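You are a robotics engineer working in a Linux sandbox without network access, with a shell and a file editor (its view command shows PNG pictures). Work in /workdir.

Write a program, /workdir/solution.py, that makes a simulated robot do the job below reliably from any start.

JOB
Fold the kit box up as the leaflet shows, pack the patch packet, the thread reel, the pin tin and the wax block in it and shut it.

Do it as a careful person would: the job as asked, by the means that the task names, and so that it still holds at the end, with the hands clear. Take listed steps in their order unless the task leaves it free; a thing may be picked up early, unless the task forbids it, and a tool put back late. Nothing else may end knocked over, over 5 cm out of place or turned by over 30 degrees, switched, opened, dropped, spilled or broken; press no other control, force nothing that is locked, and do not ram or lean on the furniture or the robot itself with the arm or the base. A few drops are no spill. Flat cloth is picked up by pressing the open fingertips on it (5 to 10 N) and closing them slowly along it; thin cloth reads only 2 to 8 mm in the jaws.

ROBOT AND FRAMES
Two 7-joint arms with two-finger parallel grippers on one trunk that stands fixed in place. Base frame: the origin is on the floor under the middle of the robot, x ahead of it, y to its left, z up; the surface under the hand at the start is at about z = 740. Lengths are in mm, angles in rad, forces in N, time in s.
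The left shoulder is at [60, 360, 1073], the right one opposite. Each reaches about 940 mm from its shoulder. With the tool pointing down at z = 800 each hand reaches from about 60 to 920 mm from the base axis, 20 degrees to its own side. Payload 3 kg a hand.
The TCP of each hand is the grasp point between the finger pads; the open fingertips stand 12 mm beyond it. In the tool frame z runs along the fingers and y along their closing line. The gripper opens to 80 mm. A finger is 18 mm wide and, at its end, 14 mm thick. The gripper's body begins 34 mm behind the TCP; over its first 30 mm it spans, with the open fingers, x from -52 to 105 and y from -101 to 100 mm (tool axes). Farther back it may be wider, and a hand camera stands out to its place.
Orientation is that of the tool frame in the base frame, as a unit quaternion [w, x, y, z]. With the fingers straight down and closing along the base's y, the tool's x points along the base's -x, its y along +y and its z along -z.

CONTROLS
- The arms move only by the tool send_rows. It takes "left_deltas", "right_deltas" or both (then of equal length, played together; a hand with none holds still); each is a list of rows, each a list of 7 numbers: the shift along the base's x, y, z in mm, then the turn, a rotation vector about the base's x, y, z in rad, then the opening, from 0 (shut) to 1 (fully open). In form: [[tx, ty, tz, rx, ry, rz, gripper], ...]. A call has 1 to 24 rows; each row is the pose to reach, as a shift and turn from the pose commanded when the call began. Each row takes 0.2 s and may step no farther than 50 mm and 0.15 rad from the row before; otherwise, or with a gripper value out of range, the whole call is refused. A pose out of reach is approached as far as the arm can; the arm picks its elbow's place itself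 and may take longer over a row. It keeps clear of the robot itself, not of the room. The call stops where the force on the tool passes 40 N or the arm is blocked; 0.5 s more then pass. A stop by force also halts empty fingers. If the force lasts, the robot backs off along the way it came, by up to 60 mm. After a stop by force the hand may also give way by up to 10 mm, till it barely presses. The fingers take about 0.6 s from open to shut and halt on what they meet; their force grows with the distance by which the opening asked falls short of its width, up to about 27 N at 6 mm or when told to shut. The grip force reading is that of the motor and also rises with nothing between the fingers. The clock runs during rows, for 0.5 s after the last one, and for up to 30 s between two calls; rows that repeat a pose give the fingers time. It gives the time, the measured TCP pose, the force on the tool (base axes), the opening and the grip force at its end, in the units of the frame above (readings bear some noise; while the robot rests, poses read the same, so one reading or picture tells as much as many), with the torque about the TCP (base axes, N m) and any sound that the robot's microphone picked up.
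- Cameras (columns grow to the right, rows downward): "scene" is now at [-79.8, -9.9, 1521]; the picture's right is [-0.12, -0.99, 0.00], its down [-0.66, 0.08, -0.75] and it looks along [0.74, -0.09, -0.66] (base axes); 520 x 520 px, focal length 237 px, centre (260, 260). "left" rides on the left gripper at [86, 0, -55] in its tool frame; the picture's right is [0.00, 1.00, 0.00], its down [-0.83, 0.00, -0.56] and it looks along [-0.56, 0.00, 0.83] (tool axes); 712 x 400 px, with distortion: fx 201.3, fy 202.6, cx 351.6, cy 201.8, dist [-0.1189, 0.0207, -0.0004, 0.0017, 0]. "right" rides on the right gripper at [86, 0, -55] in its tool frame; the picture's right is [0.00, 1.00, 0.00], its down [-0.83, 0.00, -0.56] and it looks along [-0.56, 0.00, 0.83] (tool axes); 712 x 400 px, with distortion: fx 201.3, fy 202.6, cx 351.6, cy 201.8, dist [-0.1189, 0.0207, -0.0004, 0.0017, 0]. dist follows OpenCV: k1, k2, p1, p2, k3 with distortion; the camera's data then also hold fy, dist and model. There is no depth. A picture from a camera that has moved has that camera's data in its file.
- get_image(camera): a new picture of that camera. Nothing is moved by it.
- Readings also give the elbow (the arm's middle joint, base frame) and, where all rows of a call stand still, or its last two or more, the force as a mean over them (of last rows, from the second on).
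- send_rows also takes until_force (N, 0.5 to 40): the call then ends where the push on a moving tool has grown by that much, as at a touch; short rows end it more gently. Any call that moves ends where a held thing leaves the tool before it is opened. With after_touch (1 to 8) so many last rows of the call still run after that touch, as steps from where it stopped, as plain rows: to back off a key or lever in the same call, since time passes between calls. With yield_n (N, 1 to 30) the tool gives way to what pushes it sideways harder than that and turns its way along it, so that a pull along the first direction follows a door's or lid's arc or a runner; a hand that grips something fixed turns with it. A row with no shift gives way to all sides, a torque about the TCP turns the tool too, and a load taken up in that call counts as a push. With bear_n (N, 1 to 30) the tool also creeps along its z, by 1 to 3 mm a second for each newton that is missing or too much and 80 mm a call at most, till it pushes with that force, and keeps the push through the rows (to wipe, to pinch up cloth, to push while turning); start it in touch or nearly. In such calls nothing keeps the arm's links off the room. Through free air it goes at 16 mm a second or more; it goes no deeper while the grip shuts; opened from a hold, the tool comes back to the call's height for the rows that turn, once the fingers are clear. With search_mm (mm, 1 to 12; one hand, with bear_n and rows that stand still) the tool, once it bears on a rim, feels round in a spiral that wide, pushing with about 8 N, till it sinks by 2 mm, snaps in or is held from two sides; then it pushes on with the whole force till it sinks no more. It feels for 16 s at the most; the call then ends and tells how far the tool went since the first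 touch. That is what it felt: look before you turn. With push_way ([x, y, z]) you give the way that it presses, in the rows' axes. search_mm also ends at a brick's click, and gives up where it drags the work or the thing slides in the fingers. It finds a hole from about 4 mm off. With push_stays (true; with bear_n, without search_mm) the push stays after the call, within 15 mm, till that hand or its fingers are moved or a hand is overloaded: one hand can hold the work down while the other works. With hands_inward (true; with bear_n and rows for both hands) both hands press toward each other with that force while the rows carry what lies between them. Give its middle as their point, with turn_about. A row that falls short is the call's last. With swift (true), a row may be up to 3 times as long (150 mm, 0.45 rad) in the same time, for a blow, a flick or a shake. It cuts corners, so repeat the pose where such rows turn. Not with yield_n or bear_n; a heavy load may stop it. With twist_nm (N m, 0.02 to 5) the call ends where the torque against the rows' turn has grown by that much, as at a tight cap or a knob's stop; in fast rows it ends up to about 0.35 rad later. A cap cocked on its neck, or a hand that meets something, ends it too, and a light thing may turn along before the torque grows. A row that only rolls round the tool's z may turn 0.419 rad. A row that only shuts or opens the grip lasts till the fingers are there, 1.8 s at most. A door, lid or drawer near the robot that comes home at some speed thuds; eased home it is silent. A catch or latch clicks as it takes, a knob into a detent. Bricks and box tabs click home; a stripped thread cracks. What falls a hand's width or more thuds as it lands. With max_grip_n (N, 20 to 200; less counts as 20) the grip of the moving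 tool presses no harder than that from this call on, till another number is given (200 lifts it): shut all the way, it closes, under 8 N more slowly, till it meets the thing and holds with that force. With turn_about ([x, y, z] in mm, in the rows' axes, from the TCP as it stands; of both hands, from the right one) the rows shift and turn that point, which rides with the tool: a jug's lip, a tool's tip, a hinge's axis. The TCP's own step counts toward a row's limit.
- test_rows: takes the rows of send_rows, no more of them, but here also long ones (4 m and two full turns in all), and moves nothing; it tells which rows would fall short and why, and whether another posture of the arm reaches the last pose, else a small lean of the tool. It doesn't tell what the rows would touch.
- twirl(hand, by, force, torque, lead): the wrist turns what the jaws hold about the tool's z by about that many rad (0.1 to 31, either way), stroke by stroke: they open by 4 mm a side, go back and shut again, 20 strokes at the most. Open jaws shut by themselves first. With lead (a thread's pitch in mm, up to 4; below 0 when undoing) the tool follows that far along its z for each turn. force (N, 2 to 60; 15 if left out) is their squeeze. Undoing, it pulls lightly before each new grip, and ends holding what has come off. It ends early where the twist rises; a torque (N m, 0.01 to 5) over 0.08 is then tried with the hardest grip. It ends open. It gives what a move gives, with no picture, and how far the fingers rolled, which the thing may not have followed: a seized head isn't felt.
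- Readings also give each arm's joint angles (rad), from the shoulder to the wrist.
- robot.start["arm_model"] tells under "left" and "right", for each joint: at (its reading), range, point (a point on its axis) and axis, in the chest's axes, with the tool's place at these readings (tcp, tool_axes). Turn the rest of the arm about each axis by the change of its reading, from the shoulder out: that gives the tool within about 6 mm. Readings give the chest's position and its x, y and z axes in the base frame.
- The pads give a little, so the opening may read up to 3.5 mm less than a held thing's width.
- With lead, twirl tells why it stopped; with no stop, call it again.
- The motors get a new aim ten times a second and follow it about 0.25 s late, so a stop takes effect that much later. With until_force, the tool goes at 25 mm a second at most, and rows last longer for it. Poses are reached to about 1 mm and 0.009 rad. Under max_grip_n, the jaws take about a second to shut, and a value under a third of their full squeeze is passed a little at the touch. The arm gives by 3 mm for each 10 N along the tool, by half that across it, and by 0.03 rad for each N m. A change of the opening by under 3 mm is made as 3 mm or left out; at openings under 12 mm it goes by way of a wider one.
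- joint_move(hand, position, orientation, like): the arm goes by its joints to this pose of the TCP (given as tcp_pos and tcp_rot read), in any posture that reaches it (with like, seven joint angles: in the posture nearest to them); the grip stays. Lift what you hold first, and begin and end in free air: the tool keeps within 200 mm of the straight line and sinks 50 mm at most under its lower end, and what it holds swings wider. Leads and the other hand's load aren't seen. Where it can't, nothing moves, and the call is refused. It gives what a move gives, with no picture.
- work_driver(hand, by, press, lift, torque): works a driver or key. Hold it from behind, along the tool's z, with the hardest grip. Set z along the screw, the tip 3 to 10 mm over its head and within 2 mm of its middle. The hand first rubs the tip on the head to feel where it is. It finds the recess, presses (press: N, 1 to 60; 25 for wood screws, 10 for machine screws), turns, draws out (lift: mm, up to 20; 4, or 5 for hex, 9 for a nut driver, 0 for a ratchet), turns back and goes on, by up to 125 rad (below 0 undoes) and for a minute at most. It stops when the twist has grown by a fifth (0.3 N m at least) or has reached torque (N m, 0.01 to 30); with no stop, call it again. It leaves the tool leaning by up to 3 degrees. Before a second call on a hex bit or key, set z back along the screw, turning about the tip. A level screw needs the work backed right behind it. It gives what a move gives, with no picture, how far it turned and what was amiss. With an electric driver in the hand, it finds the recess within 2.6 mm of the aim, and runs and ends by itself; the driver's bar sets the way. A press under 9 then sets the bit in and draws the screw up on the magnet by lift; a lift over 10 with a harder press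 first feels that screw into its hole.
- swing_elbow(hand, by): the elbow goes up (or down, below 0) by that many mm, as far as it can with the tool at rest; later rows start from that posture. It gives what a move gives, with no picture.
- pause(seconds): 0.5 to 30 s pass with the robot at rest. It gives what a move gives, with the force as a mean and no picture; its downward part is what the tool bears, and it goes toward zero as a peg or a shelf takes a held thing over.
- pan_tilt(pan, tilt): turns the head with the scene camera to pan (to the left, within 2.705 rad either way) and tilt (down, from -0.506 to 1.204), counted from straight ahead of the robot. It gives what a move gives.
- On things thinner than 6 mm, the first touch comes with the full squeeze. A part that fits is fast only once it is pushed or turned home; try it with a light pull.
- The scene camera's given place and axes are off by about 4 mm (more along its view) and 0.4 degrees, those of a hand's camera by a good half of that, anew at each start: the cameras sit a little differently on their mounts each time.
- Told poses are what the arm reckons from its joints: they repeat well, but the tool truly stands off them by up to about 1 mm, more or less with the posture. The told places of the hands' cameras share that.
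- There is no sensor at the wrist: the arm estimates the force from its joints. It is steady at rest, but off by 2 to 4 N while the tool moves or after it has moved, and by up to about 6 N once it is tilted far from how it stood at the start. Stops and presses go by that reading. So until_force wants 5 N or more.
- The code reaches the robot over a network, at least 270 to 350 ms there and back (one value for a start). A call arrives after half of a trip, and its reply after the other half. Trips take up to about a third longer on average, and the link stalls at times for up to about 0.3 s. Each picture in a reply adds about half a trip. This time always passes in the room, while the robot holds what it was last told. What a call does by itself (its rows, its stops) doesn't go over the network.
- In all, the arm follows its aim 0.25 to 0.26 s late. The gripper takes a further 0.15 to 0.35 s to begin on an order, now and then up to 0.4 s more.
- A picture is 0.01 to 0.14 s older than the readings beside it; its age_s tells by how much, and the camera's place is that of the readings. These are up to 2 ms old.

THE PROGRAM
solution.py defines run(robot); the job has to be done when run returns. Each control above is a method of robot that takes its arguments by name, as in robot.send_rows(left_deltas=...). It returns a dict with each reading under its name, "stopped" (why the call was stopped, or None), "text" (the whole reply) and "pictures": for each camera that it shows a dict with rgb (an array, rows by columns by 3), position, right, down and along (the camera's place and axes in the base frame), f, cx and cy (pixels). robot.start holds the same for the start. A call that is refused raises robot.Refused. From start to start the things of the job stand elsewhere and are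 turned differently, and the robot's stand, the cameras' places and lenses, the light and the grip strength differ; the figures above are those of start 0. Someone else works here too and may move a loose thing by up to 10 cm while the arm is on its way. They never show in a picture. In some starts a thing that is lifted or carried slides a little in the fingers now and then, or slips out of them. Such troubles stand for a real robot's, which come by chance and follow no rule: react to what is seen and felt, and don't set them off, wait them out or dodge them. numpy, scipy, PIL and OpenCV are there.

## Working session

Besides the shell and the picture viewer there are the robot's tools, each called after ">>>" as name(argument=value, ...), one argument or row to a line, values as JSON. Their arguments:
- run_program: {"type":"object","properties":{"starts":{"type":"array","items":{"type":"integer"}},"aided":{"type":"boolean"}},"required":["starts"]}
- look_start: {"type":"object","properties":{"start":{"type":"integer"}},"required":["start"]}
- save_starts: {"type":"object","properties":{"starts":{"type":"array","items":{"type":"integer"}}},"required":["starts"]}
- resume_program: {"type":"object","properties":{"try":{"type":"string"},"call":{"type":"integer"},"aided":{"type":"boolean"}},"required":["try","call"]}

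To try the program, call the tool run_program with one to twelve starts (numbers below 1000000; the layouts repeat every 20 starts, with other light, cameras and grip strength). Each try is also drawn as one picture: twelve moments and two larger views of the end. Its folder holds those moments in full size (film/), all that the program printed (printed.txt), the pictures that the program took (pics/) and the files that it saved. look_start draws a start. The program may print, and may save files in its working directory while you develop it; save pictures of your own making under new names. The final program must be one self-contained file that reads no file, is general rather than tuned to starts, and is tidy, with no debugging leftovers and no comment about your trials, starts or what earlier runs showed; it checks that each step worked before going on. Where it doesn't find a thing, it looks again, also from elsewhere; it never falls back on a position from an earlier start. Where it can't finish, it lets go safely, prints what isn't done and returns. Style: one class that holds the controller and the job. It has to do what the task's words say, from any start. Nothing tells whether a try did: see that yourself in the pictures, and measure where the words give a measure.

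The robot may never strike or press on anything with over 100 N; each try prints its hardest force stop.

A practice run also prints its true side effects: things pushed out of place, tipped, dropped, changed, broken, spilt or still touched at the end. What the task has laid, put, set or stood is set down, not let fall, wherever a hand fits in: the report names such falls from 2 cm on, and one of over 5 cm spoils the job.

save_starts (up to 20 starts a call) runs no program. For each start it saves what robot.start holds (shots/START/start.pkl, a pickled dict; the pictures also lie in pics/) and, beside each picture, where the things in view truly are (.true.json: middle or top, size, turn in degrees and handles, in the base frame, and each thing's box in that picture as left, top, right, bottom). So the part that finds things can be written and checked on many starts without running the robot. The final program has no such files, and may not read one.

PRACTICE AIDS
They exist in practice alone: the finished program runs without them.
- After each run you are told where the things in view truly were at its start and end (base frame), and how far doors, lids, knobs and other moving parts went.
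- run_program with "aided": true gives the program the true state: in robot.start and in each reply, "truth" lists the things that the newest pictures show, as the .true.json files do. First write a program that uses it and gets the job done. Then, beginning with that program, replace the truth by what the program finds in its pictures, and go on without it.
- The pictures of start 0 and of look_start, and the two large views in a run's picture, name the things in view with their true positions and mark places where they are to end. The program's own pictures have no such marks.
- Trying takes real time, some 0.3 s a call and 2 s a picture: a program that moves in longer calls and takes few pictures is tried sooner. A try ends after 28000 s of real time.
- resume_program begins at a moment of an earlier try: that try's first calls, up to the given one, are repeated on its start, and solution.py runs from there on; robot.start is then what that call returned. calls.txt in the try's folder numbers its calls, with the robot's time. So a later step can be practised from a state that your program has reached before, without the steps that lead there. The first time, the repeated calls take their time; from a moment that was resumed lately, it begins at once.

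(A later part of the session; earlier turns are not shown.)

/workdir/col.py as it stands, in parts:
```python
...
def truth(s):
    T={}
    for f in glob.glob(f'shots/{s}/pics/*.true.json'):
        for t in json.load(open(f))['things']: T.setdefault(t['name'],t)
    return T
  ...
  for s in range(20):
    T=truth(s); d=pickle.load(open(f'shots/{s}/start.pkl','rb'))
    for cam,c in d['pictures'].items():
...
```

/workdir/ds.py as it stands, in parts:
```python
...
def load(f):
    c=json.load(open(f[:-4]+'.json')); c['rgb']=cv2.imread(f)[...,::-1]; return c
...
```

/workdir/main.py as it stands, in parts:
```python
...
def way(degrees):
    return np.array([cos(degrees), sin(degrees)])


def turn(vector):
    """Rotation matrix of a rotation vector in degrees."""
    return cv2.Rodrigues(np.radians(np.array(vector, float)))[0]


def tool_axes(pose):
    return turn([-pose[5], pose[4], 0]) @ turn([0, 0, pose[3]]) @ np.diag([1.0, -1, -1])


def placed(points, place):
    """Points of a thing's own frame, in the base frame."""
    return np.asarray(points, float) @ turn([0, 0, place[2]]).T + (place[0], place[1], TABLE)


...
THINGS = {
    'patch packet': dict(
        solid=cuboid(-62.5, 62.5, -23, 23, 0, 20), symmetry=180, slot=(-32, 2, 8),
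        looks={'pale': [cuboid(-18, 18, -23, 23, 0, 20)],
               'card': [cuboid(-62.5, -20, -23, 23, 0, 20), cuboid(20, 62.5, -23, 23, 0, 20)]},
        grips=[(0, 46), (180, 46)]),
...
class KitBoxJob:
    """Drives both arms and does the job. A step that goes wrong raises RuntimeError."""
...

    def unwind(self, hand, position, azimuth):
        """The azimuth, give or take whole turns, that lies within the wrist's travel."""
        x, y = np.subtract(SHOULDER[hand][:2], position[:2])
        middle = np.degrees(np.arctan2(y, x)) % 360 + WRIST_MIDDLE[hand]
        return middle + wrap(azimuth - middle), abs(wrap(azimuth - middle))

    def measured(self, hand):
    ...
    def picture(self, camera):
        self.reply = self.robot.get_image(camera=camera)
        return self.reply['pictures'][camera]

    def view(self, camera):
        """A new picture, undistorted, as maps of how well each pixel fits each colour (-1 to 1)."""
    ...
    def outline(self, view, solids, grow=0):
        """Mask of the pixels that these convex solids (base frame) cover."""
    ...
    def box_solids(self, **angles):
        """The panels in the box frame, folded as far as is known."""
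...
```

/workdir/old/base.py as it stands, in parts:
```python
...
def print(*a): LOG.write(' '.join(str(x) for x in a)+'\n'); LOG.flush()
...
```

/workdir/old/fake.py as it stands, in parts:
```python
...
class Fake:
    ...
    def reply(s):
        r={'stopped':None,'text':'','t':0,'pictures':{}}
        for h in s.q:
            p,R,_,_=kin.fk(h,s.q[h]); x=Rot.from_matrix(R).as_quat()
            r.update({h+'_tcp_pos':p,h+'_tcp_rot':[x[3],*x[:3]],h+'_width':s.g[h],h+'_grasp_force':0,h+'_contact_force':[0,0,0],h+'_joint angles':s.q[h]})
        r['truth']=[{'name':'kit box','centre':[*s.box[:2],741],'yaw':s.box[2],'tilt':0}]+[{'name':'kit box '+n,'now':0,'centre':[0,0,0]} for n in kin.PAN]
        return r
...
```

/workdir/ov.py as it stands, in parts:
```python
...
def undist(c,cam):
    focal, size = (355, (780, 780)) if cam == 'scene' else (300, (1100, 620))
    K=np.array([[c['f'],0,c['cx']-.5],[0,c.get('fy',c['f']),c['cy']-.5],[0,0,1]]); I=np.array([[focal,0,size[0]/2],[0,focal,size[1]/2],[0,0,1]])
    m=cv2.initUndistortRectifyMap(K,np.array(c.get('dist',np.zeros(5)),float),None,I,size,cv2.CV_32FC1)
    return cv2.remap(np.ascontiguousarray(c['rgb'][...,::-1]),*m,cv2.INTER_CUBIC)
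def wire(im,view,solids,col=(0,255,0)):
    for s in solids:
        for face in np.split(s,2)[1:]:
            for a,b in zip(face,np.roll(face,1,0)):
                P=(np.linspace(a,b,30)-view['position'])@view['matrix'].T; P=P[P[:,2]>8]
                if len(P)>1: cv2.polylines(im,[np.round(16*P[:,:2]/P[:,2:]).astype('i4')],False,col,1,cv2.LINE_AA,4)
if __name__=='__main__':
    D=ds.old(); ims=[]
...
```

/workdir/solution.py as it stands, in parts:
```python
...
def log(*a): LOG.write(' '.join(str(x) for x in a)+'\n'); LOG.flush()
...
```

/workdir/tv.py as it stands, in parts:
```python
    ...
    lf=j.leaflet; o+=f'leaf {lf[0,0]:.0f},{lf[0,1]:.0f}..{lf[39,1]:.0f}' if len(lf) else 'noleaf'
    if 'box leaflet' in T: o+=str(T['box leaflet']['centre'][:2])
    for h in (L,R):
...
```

View /workdir/v/a.png

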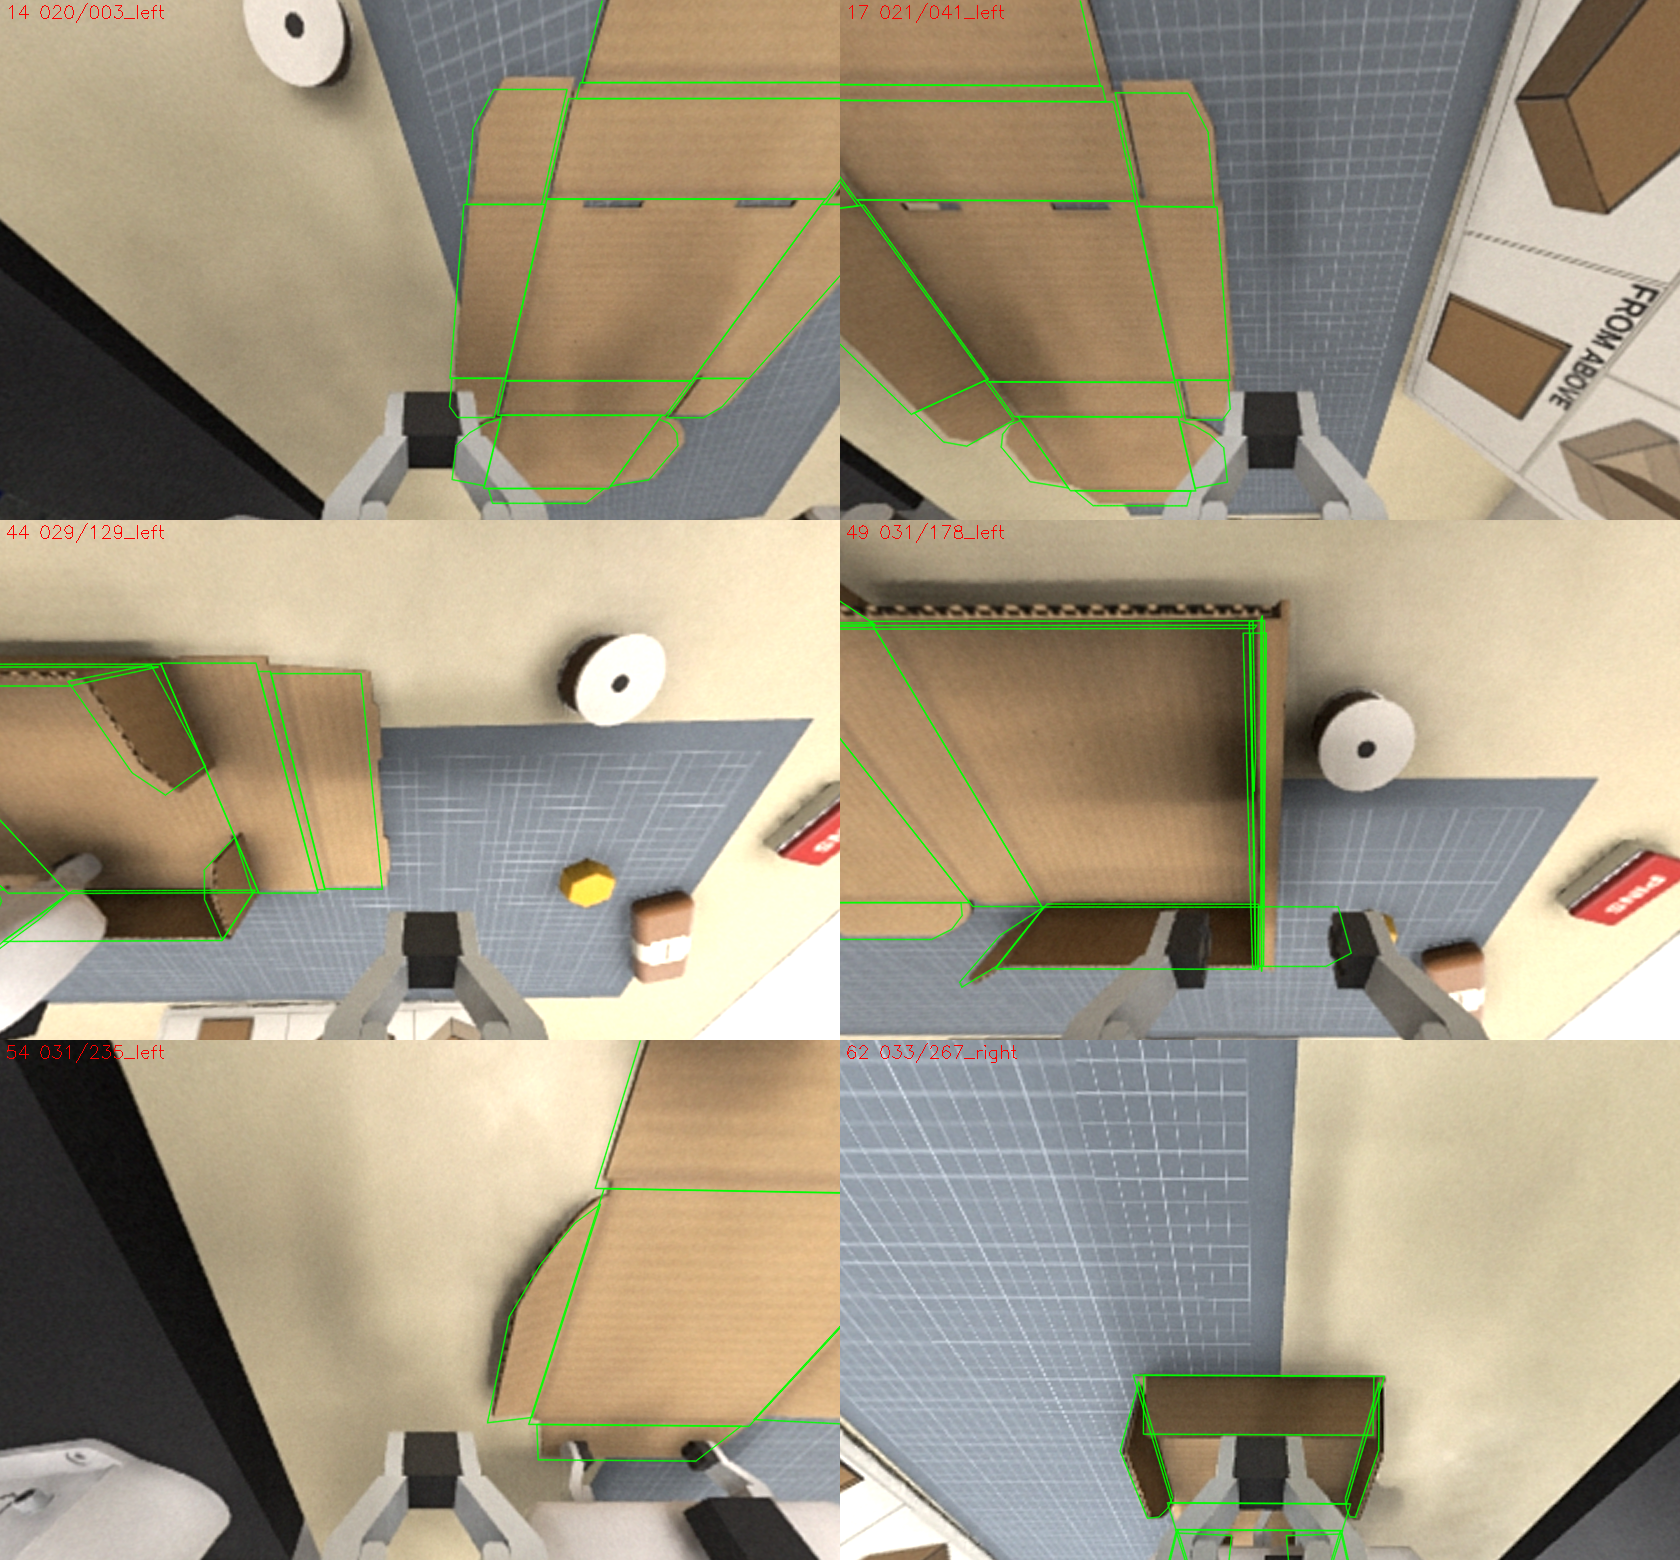

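```bash
cd /workdir && cat > eg.py <<'E'
"""edge fit experiments"""
import sys,cv2,numpy as np,main,ds,time
from main import *
np.set_printoptions(precision=2,suppress=True,linewidth=200)
def pixels(view,P):
    q=(P-view['position'])@view['matrix'].T; return q[:,:2]/np.maximum(q[:,2:],8), q[:,2]
def sample(im,px): return cv2.remap(im,px.astype('f4'),None,cv2.INTER_LINEAR)
def rim(j,view,solids):
    V=np.vstack(solids); px,depth=pixels(view,V); A=[];B=[];S=[];N=[];first=0
    for s in solids:
        idx=np.arange(first,first+len(s)); first+=len(s)
        if depth[idx].min()<10: continue
        hull=idx[cv2.convexHull(px[idx].astype('f4'),returnPoints=False)[:,0]]
        for a,b in zip(hull,np.roll(hull,-1)):
            n=int(np.linalg.norm(V[a]-V[b])/4); d=px[b]-px[a]
            if n and np.hypot(*d)>4:
                A+=[a]*n;B+=[b]*n;S+=list((np.arange(n)+.5)/n);N+=[np.array([d[1],-d[0]])/np.hypot(*d)]*n
    A,B,S,N=np.array(A),np.array(B),np.array(S)[:,None],np.array(N)
    where=lambda solids:(lambda V:pixels(view,V[A]*(1-S)+V[B]*S)[0])(np.vstack(solids))
    p=where(solids); mask=j.outline(view,solids)
    keep=(sample(mask,p[:,None]+N[:,None]*np.array([2.5,5])[:,None]).max(1)==0)&(sample(view['seen'].astype('u1'),p[:,None]+N[:,None]*np.array([-5,0,5])[:,None]).min(1)>0)
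    return (lambda s:where(s)[keep]),N[keep]
def edges(im,p,N,reach):
    t=np.arange(-reach-2,reach+2.1,.5); T=N[:,::-1]*[1,-1]
    prof=sum(sample(im,(p+k*T)[:,None]+N[:,None]*t[:,None]) for k in(-1.5,0,1.5))/3
    drop=prof[:,:-6]-prof[:,6:]; t=t[3:-3]
    k=np.clip((drop*(1-.3*(t/reach)**2)).argmax(1),1,len(t)-2); r=np.arange(len(p))
    a,b,c=drop[r,k-1],drop[r,k],drop[r,k+1]
    return t[k]+.5*np.clip(.5*(a-c)/np.minimum(a-2*b+c,-1e-6),-1,1),b
def fit(j,views,model,values,spread,reaches=(14,8,5,3,3),h=.05):
    values=np.array(values,float); first=values.copy(); spread=np.array(spread,float)
    for reach in reaches:
        rows,miss=[np.diag(1/spread)],[(first-values)/spread]; out=[]
        for v in views:
            s=model(values,v); where,N=rim(j,v,s)
            if not len(N): continue
            p=where(s); off,st=edges(v['soft'],p,N,reach)
            J=np.array([((where(model(values+d,v))-p)*N).sum(1)/h for d in np.eye(len(values))*h]).T if 'use' not in v else None
            if J is None:
                J=np.zeros((len(p),len(values)))
                for i in v['use']: J[:,i]=((where(model(values+np.eye(len(values))[i]*h,v))-p)*N).sum(1)/h
            w=.5*np.clip(st/.15,0,1)/np.sqrt(1+(off/(reach/3))**2)
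            rows.append(J*w[:,None]); miss.append(off*w); out.append((p,N,off,st))
        M=np.vstack(rows); values+=np.linalg.lstsq(M,np.concatenate(miss),rcond=None)[0]
    return values,out,np.sqrt(np.diag(np.linalg.inv(M.T@M)))
def prep(reply,cam,box,fold):
    j=KitBoxJob(ds.Rb(reply)); j.box=box; j.fold=fold; v=j.view(cam); c=reply['pictures'][cam]
    import ov
    im=cv2.GaussianBlur(ov.undist(c,cam).astype('f4'),(0,0),.8); l=np.log(im+4)
    v['soft']=np.minimum(l[...,2]-l[...,0]-j.card_colour[cam][:2].sum(),0.0).astype('f4'); v['soft']=np.maximum(v['soft'],-.5)
    v['axes']=tool_axes(j.measured(cam)); v['cam']=cam; v['fold']=fold
    return j,{k:v[k] for k in('position','matrix','seen','soft','axes','cam','fold')}
def askew(solids,v,e):
    Q=v['axes']@turn(e[3:])@v['axes'].T
    return [(s-v['position']-v['axes']@e[:3])@Q+v['position'] for s in solids]
if __name__=='__main__':
    D=ds.old()
    for i in (4,5,9,14,15,17,18,19,24,34,42,43,44,48,51,52,54,55,61,62,63,64,68,69,70,77):
        d=D[i]; j,v=prep(d['reply'],d['cam'],d['box'],d['fold']); S=j.box_solids(); t0=time.time()
        x,out,sd=fit(j,[v],lambda x,v:[placed(s,x) for s in S],d['box'],(20,20,10))
        p,N,off,st=out[0]; e=x-d['box']
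        print(i,d['name'],'err tool',(v['axes'].T@np.r_[e[:2],0])[:2],'yaw %.2f'%e[2],'n',len(p),'good %.2f'%np.mean((abs(off)<2)&(st>.08)),'sd',sd,'%.2fs'%(time.time()-t0))
E
python3 eg.py
```

```text
4 016/002_left err tool [5.57 4.3 ] yaw 0.23 n 241 good 0.94 sd [0.17 0.23 0.07] 0.02s
5 016/028_left err tool [5.7  4.75] yaw -0.03 n 229 good 0.95 sd [0.19 0.29 0.08] 0.02s
9 017/006_left err tool [2.57 4.94] yaw 0.41 n 77 good 0.82 sd [0.38 0.64 0.15] 0.02s
14 020/003_left err tool [5.63 4.27] yaw 0.24 n 238 good 0.94 sd [0.17 0.22 0.07] 0.02s
15 020/038_left err tool [4.46 5.43] yaw 0.60 n 217 good 0.72 sd [0.21 0.23 0.08] 0.02s
17 021/041_left err tool [4.4  5.08] yaw 0.63 n 217 good 0.73 sd [0.21 0.25 0.08] 0.02s
18 021/060_right err tool [-0.71  2.82] yaw -0.45 n 67 good 0.28 sd [0.66 0.36 0.14] 0.02s
19 022/074_left err tool [-2.9   2.96] yaw -0.09 n 155 good 0.95 sd [0.18 3.1  0.11] 0.02s
24 024/094_left err tool [3.84 4.32] yaw -0.03 n 221 good 0.82 sd [0.15 0.2  0.08] 0.02s
34 028/093_left err tool [-1.13  4.48] yaw 0.15 n 183 good 0.72 sd [0.18 0.94 0.12] 0.02s
42 029/094_left err tool [4.88 4.18] yaw 0.10 n 163 good 0.96 sd [0.18 0.45 0.12] 0.02s
43 029/120_left err tool [2.49 4.15] yaw 0.28 n 194 good 0.82 sd [0.15 0.3  0.09] 0.02s
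44 029/129_left err tool [2.85 5.11] yaw 0.02 n 173 good 0.77 sd [0.15 0.26 0.1 ] 0.02s
48 030/167_left err tool [2.27 5.35] yaw -0.03 n 155 good 0.74 sd [0.14 0.15 0.12] 0.02s
51 031/197_left err tool [4.74 3.66] yaw 0.13 n 143 good 0.95 sd [0.2  0.22 0.08] 0.02s
52 031/203_left err tool [4.16 3.63] yaw -0.07 n 166 good 0.90 sd [0.43 0.29 0.13] 0.02s
54 031/235_left err tool [4.23 3.9 ] yaw -0.16 n 119 good 0.87 sd [0.45 0.36 0.13] 0.02s
55 031/263_right err tool [-0.89  2.68] yaw 0.18 n 112 good 0.63 sd [1.78 0.34 0.37] 0.02s
61 033/261_right err tool [-1.53  3.14] yaw 0.23 n 118 good 0.55 sd [1.72 0.33 0.35] 0.02s
62 033/267_right err tool [-3.17  0.5 ] yaw -0.05 n 156 good 0.74 sd [0.94 0.19 0.22] 0.02s
63 033/270_left err tool [2.34 3.8 ] yaw 0.12 n 236 good 0.40 sd [0.35 0.35 0.11] 0.02s
64 034/274_left err tool [2.71 0.37] yaw 0.42 n 349 good 0.43 sd [0.35 0.18 0.13] 0.03s
68 035/286_left err tool [4.91 4.31] yaw 0.15 n 226 good 0.35 sd [1.06 0.42 0.47] 0.02s
69 035/289_left err tool [5.09 2.4 ] yaw -0.31 n 231 good 0.26 sd [1.79 0.46 0.52] 0.02s
70 035/296_left err tool [4.43 3.67] yaw 0.46 n 234 good 0.35 sd [0.72 0.41 0.49] 0.02s
77 037/269_left err tool [ 3.19 -0.01] yaw 0.67 n 353 good 0.42 sd [0.36 0.18 0.14] 0.02s
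```

```bash
cd /workdir && cat > bundle.py <<'E'
from eg import *
import pickle,ov
from col import truth
DIM=dict(side_x=86.5,side_out=137.8,ear_y=78.3,ear_in=89,ear_out=136,ear_k=119,ear_c=127,ear_end=136.5,floor_y=81.6,fw_x=87,top_y=132.6,in_y=139.3,top_x=83,in_x=82,in_end=188.5,bw_x=86,lid_y=132.6,lid_x=82,flap_y=286,flap_x0=76,flap_x1=65,flap_end=328,
 w0=139,w1=144,w2=151,w3=163,w4=187,wx=125,w5=263,w6=279,thick=1.5)
def panels(d):
    rect=lambda half,y0,y1:[(-half,y0),(half,y0),(half,y1),(-half,y1)]
    P={'floor':(None,None,None,rect(d['side_x'],-d['floor_y'],d['floor_y'])),
     'front wall':('floor',(0,-d['floor_y']),(-1,0),rect(d['fw_x'],-d['top_y'],-d['floor_y'])),
     'wall top':('front wall',(0,-d['top_y']),(-1,0),rect(d['top_x'],-d['in_y'],-d['top_y'])),
     'inner wall':('wall top',(0,-d['in_y']),(-1,0),rect(d['in_x'],-d['in_end'],-d['in_y'])),
     'back wall':('floor',(0,d['floor_y']),(1,0),rect(d['bw_x'],d['floor_y'],d['lid_y'])),
     'lid':('back wall',(0,d['lid_y']),(1,0),rect(d['lid_x'],d['lid_y'],d['flap_y'])),
     'lid flap':('lid',(0,d['flap_y']),(1,0),[(-d['flap_x0'],d['flap_y']),(d['flap_x0'],d['flap_y']),(d['flap_x1'],d['flap_end']),(-d['flap_x1'],d['flap_end'])])}
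    side=np.array([(d['side_x'],-d['ear_y']),(d['side_out'],-d['ear_y']),(d['side_out'],d['ear_y']),(d['side_x'],d['ear_y'])])
    ear=np.array([(d['ear_in'],d['ear_y']),(d['ear_out'],d['ear_y']),(d['ear_out'],d['ear_k']),(d['ear_c'],d['ear_end']),(d['ear_in'],d['ear_end'])])
    wing=np.array([(d['lid_x'],d['w0']),(93,d['w1']),(103,d['w2']),(113,d['w3']),(d['wx'],d['w4']),(d['wx'],d['w5']),(d['lid_x'],d['w6'])])
    for name,s in((R,1),(L,-1)):
        P[name+' side']=('floor',(s*d['side_x'],0),(0,-s),side*(s,1)); P[name+' front ear']=(name+' side',(0,-d['ear_y']),(-1,0),ear*(s,-1))
        P[name+' back ear']=(name+' side',(0,d['ear_y']),(1,0),ear*(s,1)); P[name+' lid wing']=('lid',(s*d['lid_x'],0),(0,-s),wing*(s,1))
    return P
D=ds.old(); V=[]; X=list(DIM.values())+[0]*12; SP=[3]*len(DIM)+[4,4,4,.4,.4,.4]*2; SP[len(DIM)-1]=.3; n=len(DIM)
for i in (4,9,14,17,18,19,24,34,42,43,44,48,51,52,54,55,61,62,63,64,68,69,70,77):
    d=D[i]; j,v=prep(d['reply'],d['cam'],d['box'],d['fold']); v['k']=len(X); v['e']=n+(6 if d['cam']==R else 0); v['i']=i
    if i in(55,61,62,63): v['fold']['front wall']=90; v['fold']['wall top']=77; v['fold']['right front ear']=90
    if i>=48: v['fold']['left front ear']=90
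    X+=list(d['box']); SP+=[.4,.4,.3]; v['use']=list(range(n))+list(range(v['e'],v['e']+6))+list(range(v['k'],v['k']+3)); V.append(v)
def model(x,v):
    main.PANELS=panels(dict(zip(DIM,x))); j.fold=v['fold']; t=x[n-1]
    S=j.box_solids()
    S=[np.vstack([(a+b)/2+(a-b)*t/3,(a+b)/2+(b-a)*t/3]) for a,b in(np.split(s,2) for s in S)]
    return askew([placed(s,x[v['k']:v['k']+3]) for s in S],v,x[v['e']:v['e']+6])
x,out,sd=fit(j,V,model,X,SP,(14,10,8,5,4,3,3))
print({k:(round(a,1),round(a-DIM[k],1)) for k,a in zip(DIM,x)}); print('left',x[n:n+6],sd[n:n+6],'right',x[n+6:n+12],sd[n+6:n+12])
print([(v['i'],round(np.mean((abs(o[2])<2)&(o[3]>.08)),2)) for v,o in zip(V,out)])
ims=[]
for v,o in zip(V,out):
    if v['i'] not in map(int,sys.argv[1].split(',')): continue
    d=D[v['i']]; im=cv2.convertScaleAbs(ov.undist(d['reply']['pictures'][d['cam']],d['cam']),alpha=1.3); ov.wire(im,v,model(x,v))
    for p,N,off,st in zip(*o): cv2.circle(im,tuple((p+N*off).round().astype(int)),1,(255,0,0) if abs(off)<2 and st>.08 else (0,0,255),-1)
    ims.append(im[:520,130:970])
cv2.imwrite('v/a.png',np.vstack([np.hstack(ims[i:i+2]) for i in range(0,len(ims),2)]))
E
python3 bundle.py 17,18,48,64
```

```text
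{'side_x': (np.float64(87.1), np.float64(0.6)), 'side_out': (np.float64(137.5), np.float64(-0.3)), 'ear_y': (np.float64(78.4), np.float64(0.1)), 'ear_in': (np.float64(89.3), np.float64(0.3)), 'ear_out': (np.float64(135.8), np.float64(-0.2)), 'ear_k': (np.float64(117.8), np.float64(-1.2)), 'ear_c': (np.float64(125.8), np.float64(-1.2)), 'ear_end': (np.float64(138.3), np.float64(1.8)), 'floor_y': (np.float64(82.0), np.float64(0.4)), 'fw_x': (np.float64(88.0), np.float64(1.0)), 'top_y': (np.float64(133.9), np.float64(1.3)), 'in_y': (np.float64(141.4), np.float64(2.1)), 'top_x': (np.float64(83.8), np.float64(0.8)), 'in_x': (np.float64(82.9), np.float64(0.9)), 'in_end': (np.float64(189.2), np.float64(0.7)), 'bw_x': (np.float64(86.7), np.float64(0.7)), 'lid_y': (np.float64(133.6), np.float64(1.0)), 'lid_x': (np.float64(82.2), np.float64(0.2)), 'flap_y': (np.float64(286.6), np.float64(0.6)), 'flap_x0': (np.float64(77.3), np.float64(1.3)), 'flap_x1': (np.float64(65.3), np.float64(0.3)), 'flap_end': (np.float64(329.1), np.float64(1.1)), 'w0': (np.float64(138.9), np.float64(-0.1)), 'w1': (np.float64(141.8), np.float64(-2.2)), 'w2': (np.float64(150.2), np.float64(-0.8)), 'w3': (np.float64(163.2), np.float64(0.2)), 'w4': (np.float64(186.0), np.float64(-1.0)), 'wx': (np.float64(125.1), np.float64(0.1)), 'w5': (np.float64(262.5), np.float64(-0.5)), 'w6': (np.float64(279.0), np.float64(-0.0)), 'thick': (np.float64(0.9), np.float64(-0.6))}
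left [-2.99 -3.23  0.33  0.22 -0.17  0.17] [0.13 0.13 0.14 0.01 0.03 0.04] right [ 3.83 -2.22 -1.85  0.16 -0.   -0.03] [0.46 0.59 0.56 0.04 0.17 0.12]
[(4, np.float64(0.97)), (9, np.float64(0.99)), (14, np.float64(0.97)), (17, np.float64(0.99)), (18, np.float64(0.99)), (19, np.float64(0.98)), (24, np.float64(0.87)), (34, np.float64(0.96)), (42, np.float64(0.97)), (43, np.float64(0.99)), (44, np.float64(0.87)), (48, np.float64(0.86)), (51, np.float64(1.0)), (52, np.float64(1.0)), (54, np.float64(0.99)), (55, np.float64(0.96)), (61, np.float64(0.94)), (62, np.float64(0.97)), (63, np.float64(0.66)), (64, np.float64(0.81)), (68, np.float64(0.5)), (69, np.float64(0.44)), (70, np.float64(0.55)), (77, np.float64(0.79))]
```

View /workdir/v/a.png

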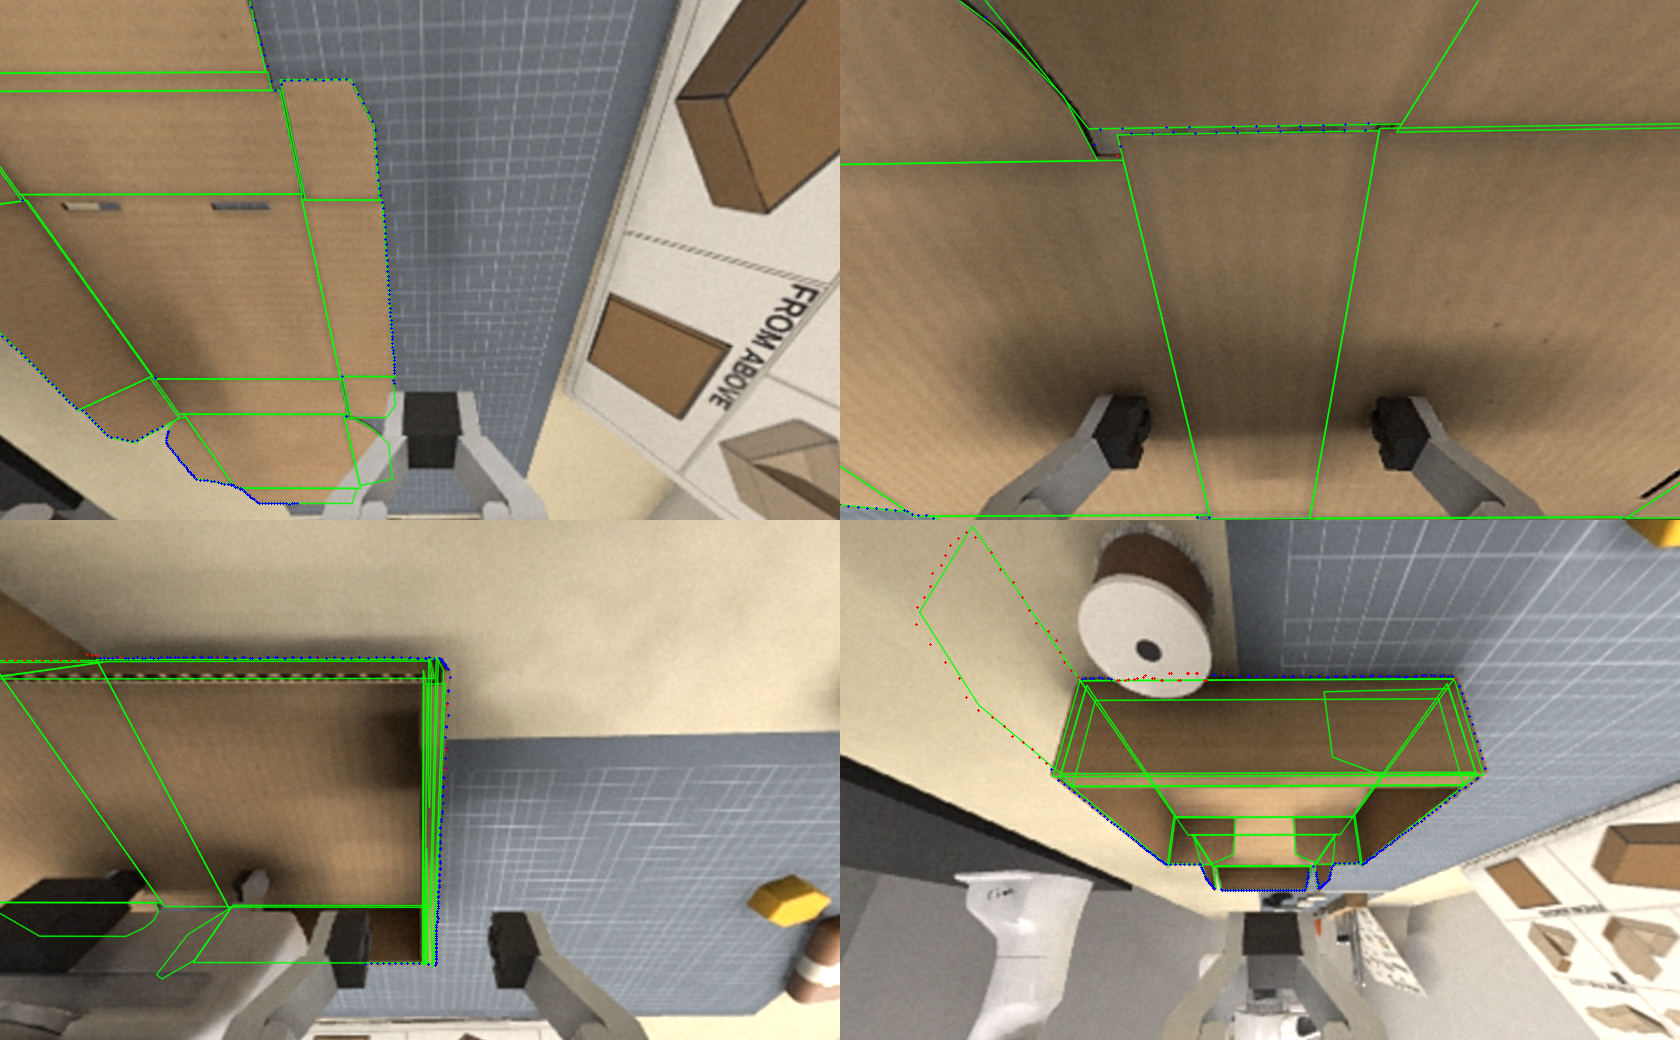

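```bash
cd /workdir && python3 - <<'E'
import pickle,cv2,numpy as np,ov
from col import truth
from main import *
ims=[]
for s in (2,3,5,16,17,4):
    d=pickle.load(open(f'shots/{s}/start.pkl','rb')); im=ov.undist(d['pictures']['left'],'left')[::-1,::-1][60:560,150:990].copy(); cv2.putText(im,f"{s} {d['left_tcp_pos']}",(5,18),0,.6,(0,0,255),1); ims.append(im)
cv2.imwrite('v/a.png',cv2.resize(np.vstack([np.hstack(ims[i:i+2]) for i in range(0,len(ims),2)]),None,fx=.85,fy=.85,interpolation=cv2.INTER_AREA))
for s in range(20):
    T=truth(s); l=T.get('box leaflet')
    if not l: print(s,'no leaflet'); continue
    c=np.array(l['centre'][:2]); n=way(l['yaw']+90); t=way(l['yaw']); foot=c-n*96.5
    print(s,'foot',foot.round(),l['yaw'],[ (k[:3],T[k]['centre'][:2],round(-(np.array(T[k]['centre'][:2])-foot)@n),round(abs((np.array(T[k]['centre'][:2])-foot)@t)-210)) for k in THINGS if -(np.array(T[k]['centre'][:2])-foot)@n<150 and abs((np.array(T[k]['centre'][:2])-foot)@t)-210<160])
E
```

```text
0 no leaflet
1 no leaflet
2 no leaflet
3 no leaflet
4 no leaflet
5 no leaflet
6 no leaflet
7 no leaflet
8 foot [ 777. -337.] -89.0 [('pat', [744.0, -2.0], 27, 125)]
9 no leaflet
10 foot [798. -48.] -88.0 [('pat', [672.0, 293.0], 114, 136)]
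11 no leaflet
12 no leaflet
13 no leaflet
14 no leaflet
15 no leaflet
16 no leaflet
17 no leaflet
18 no leaflet
19 no leaflet
```

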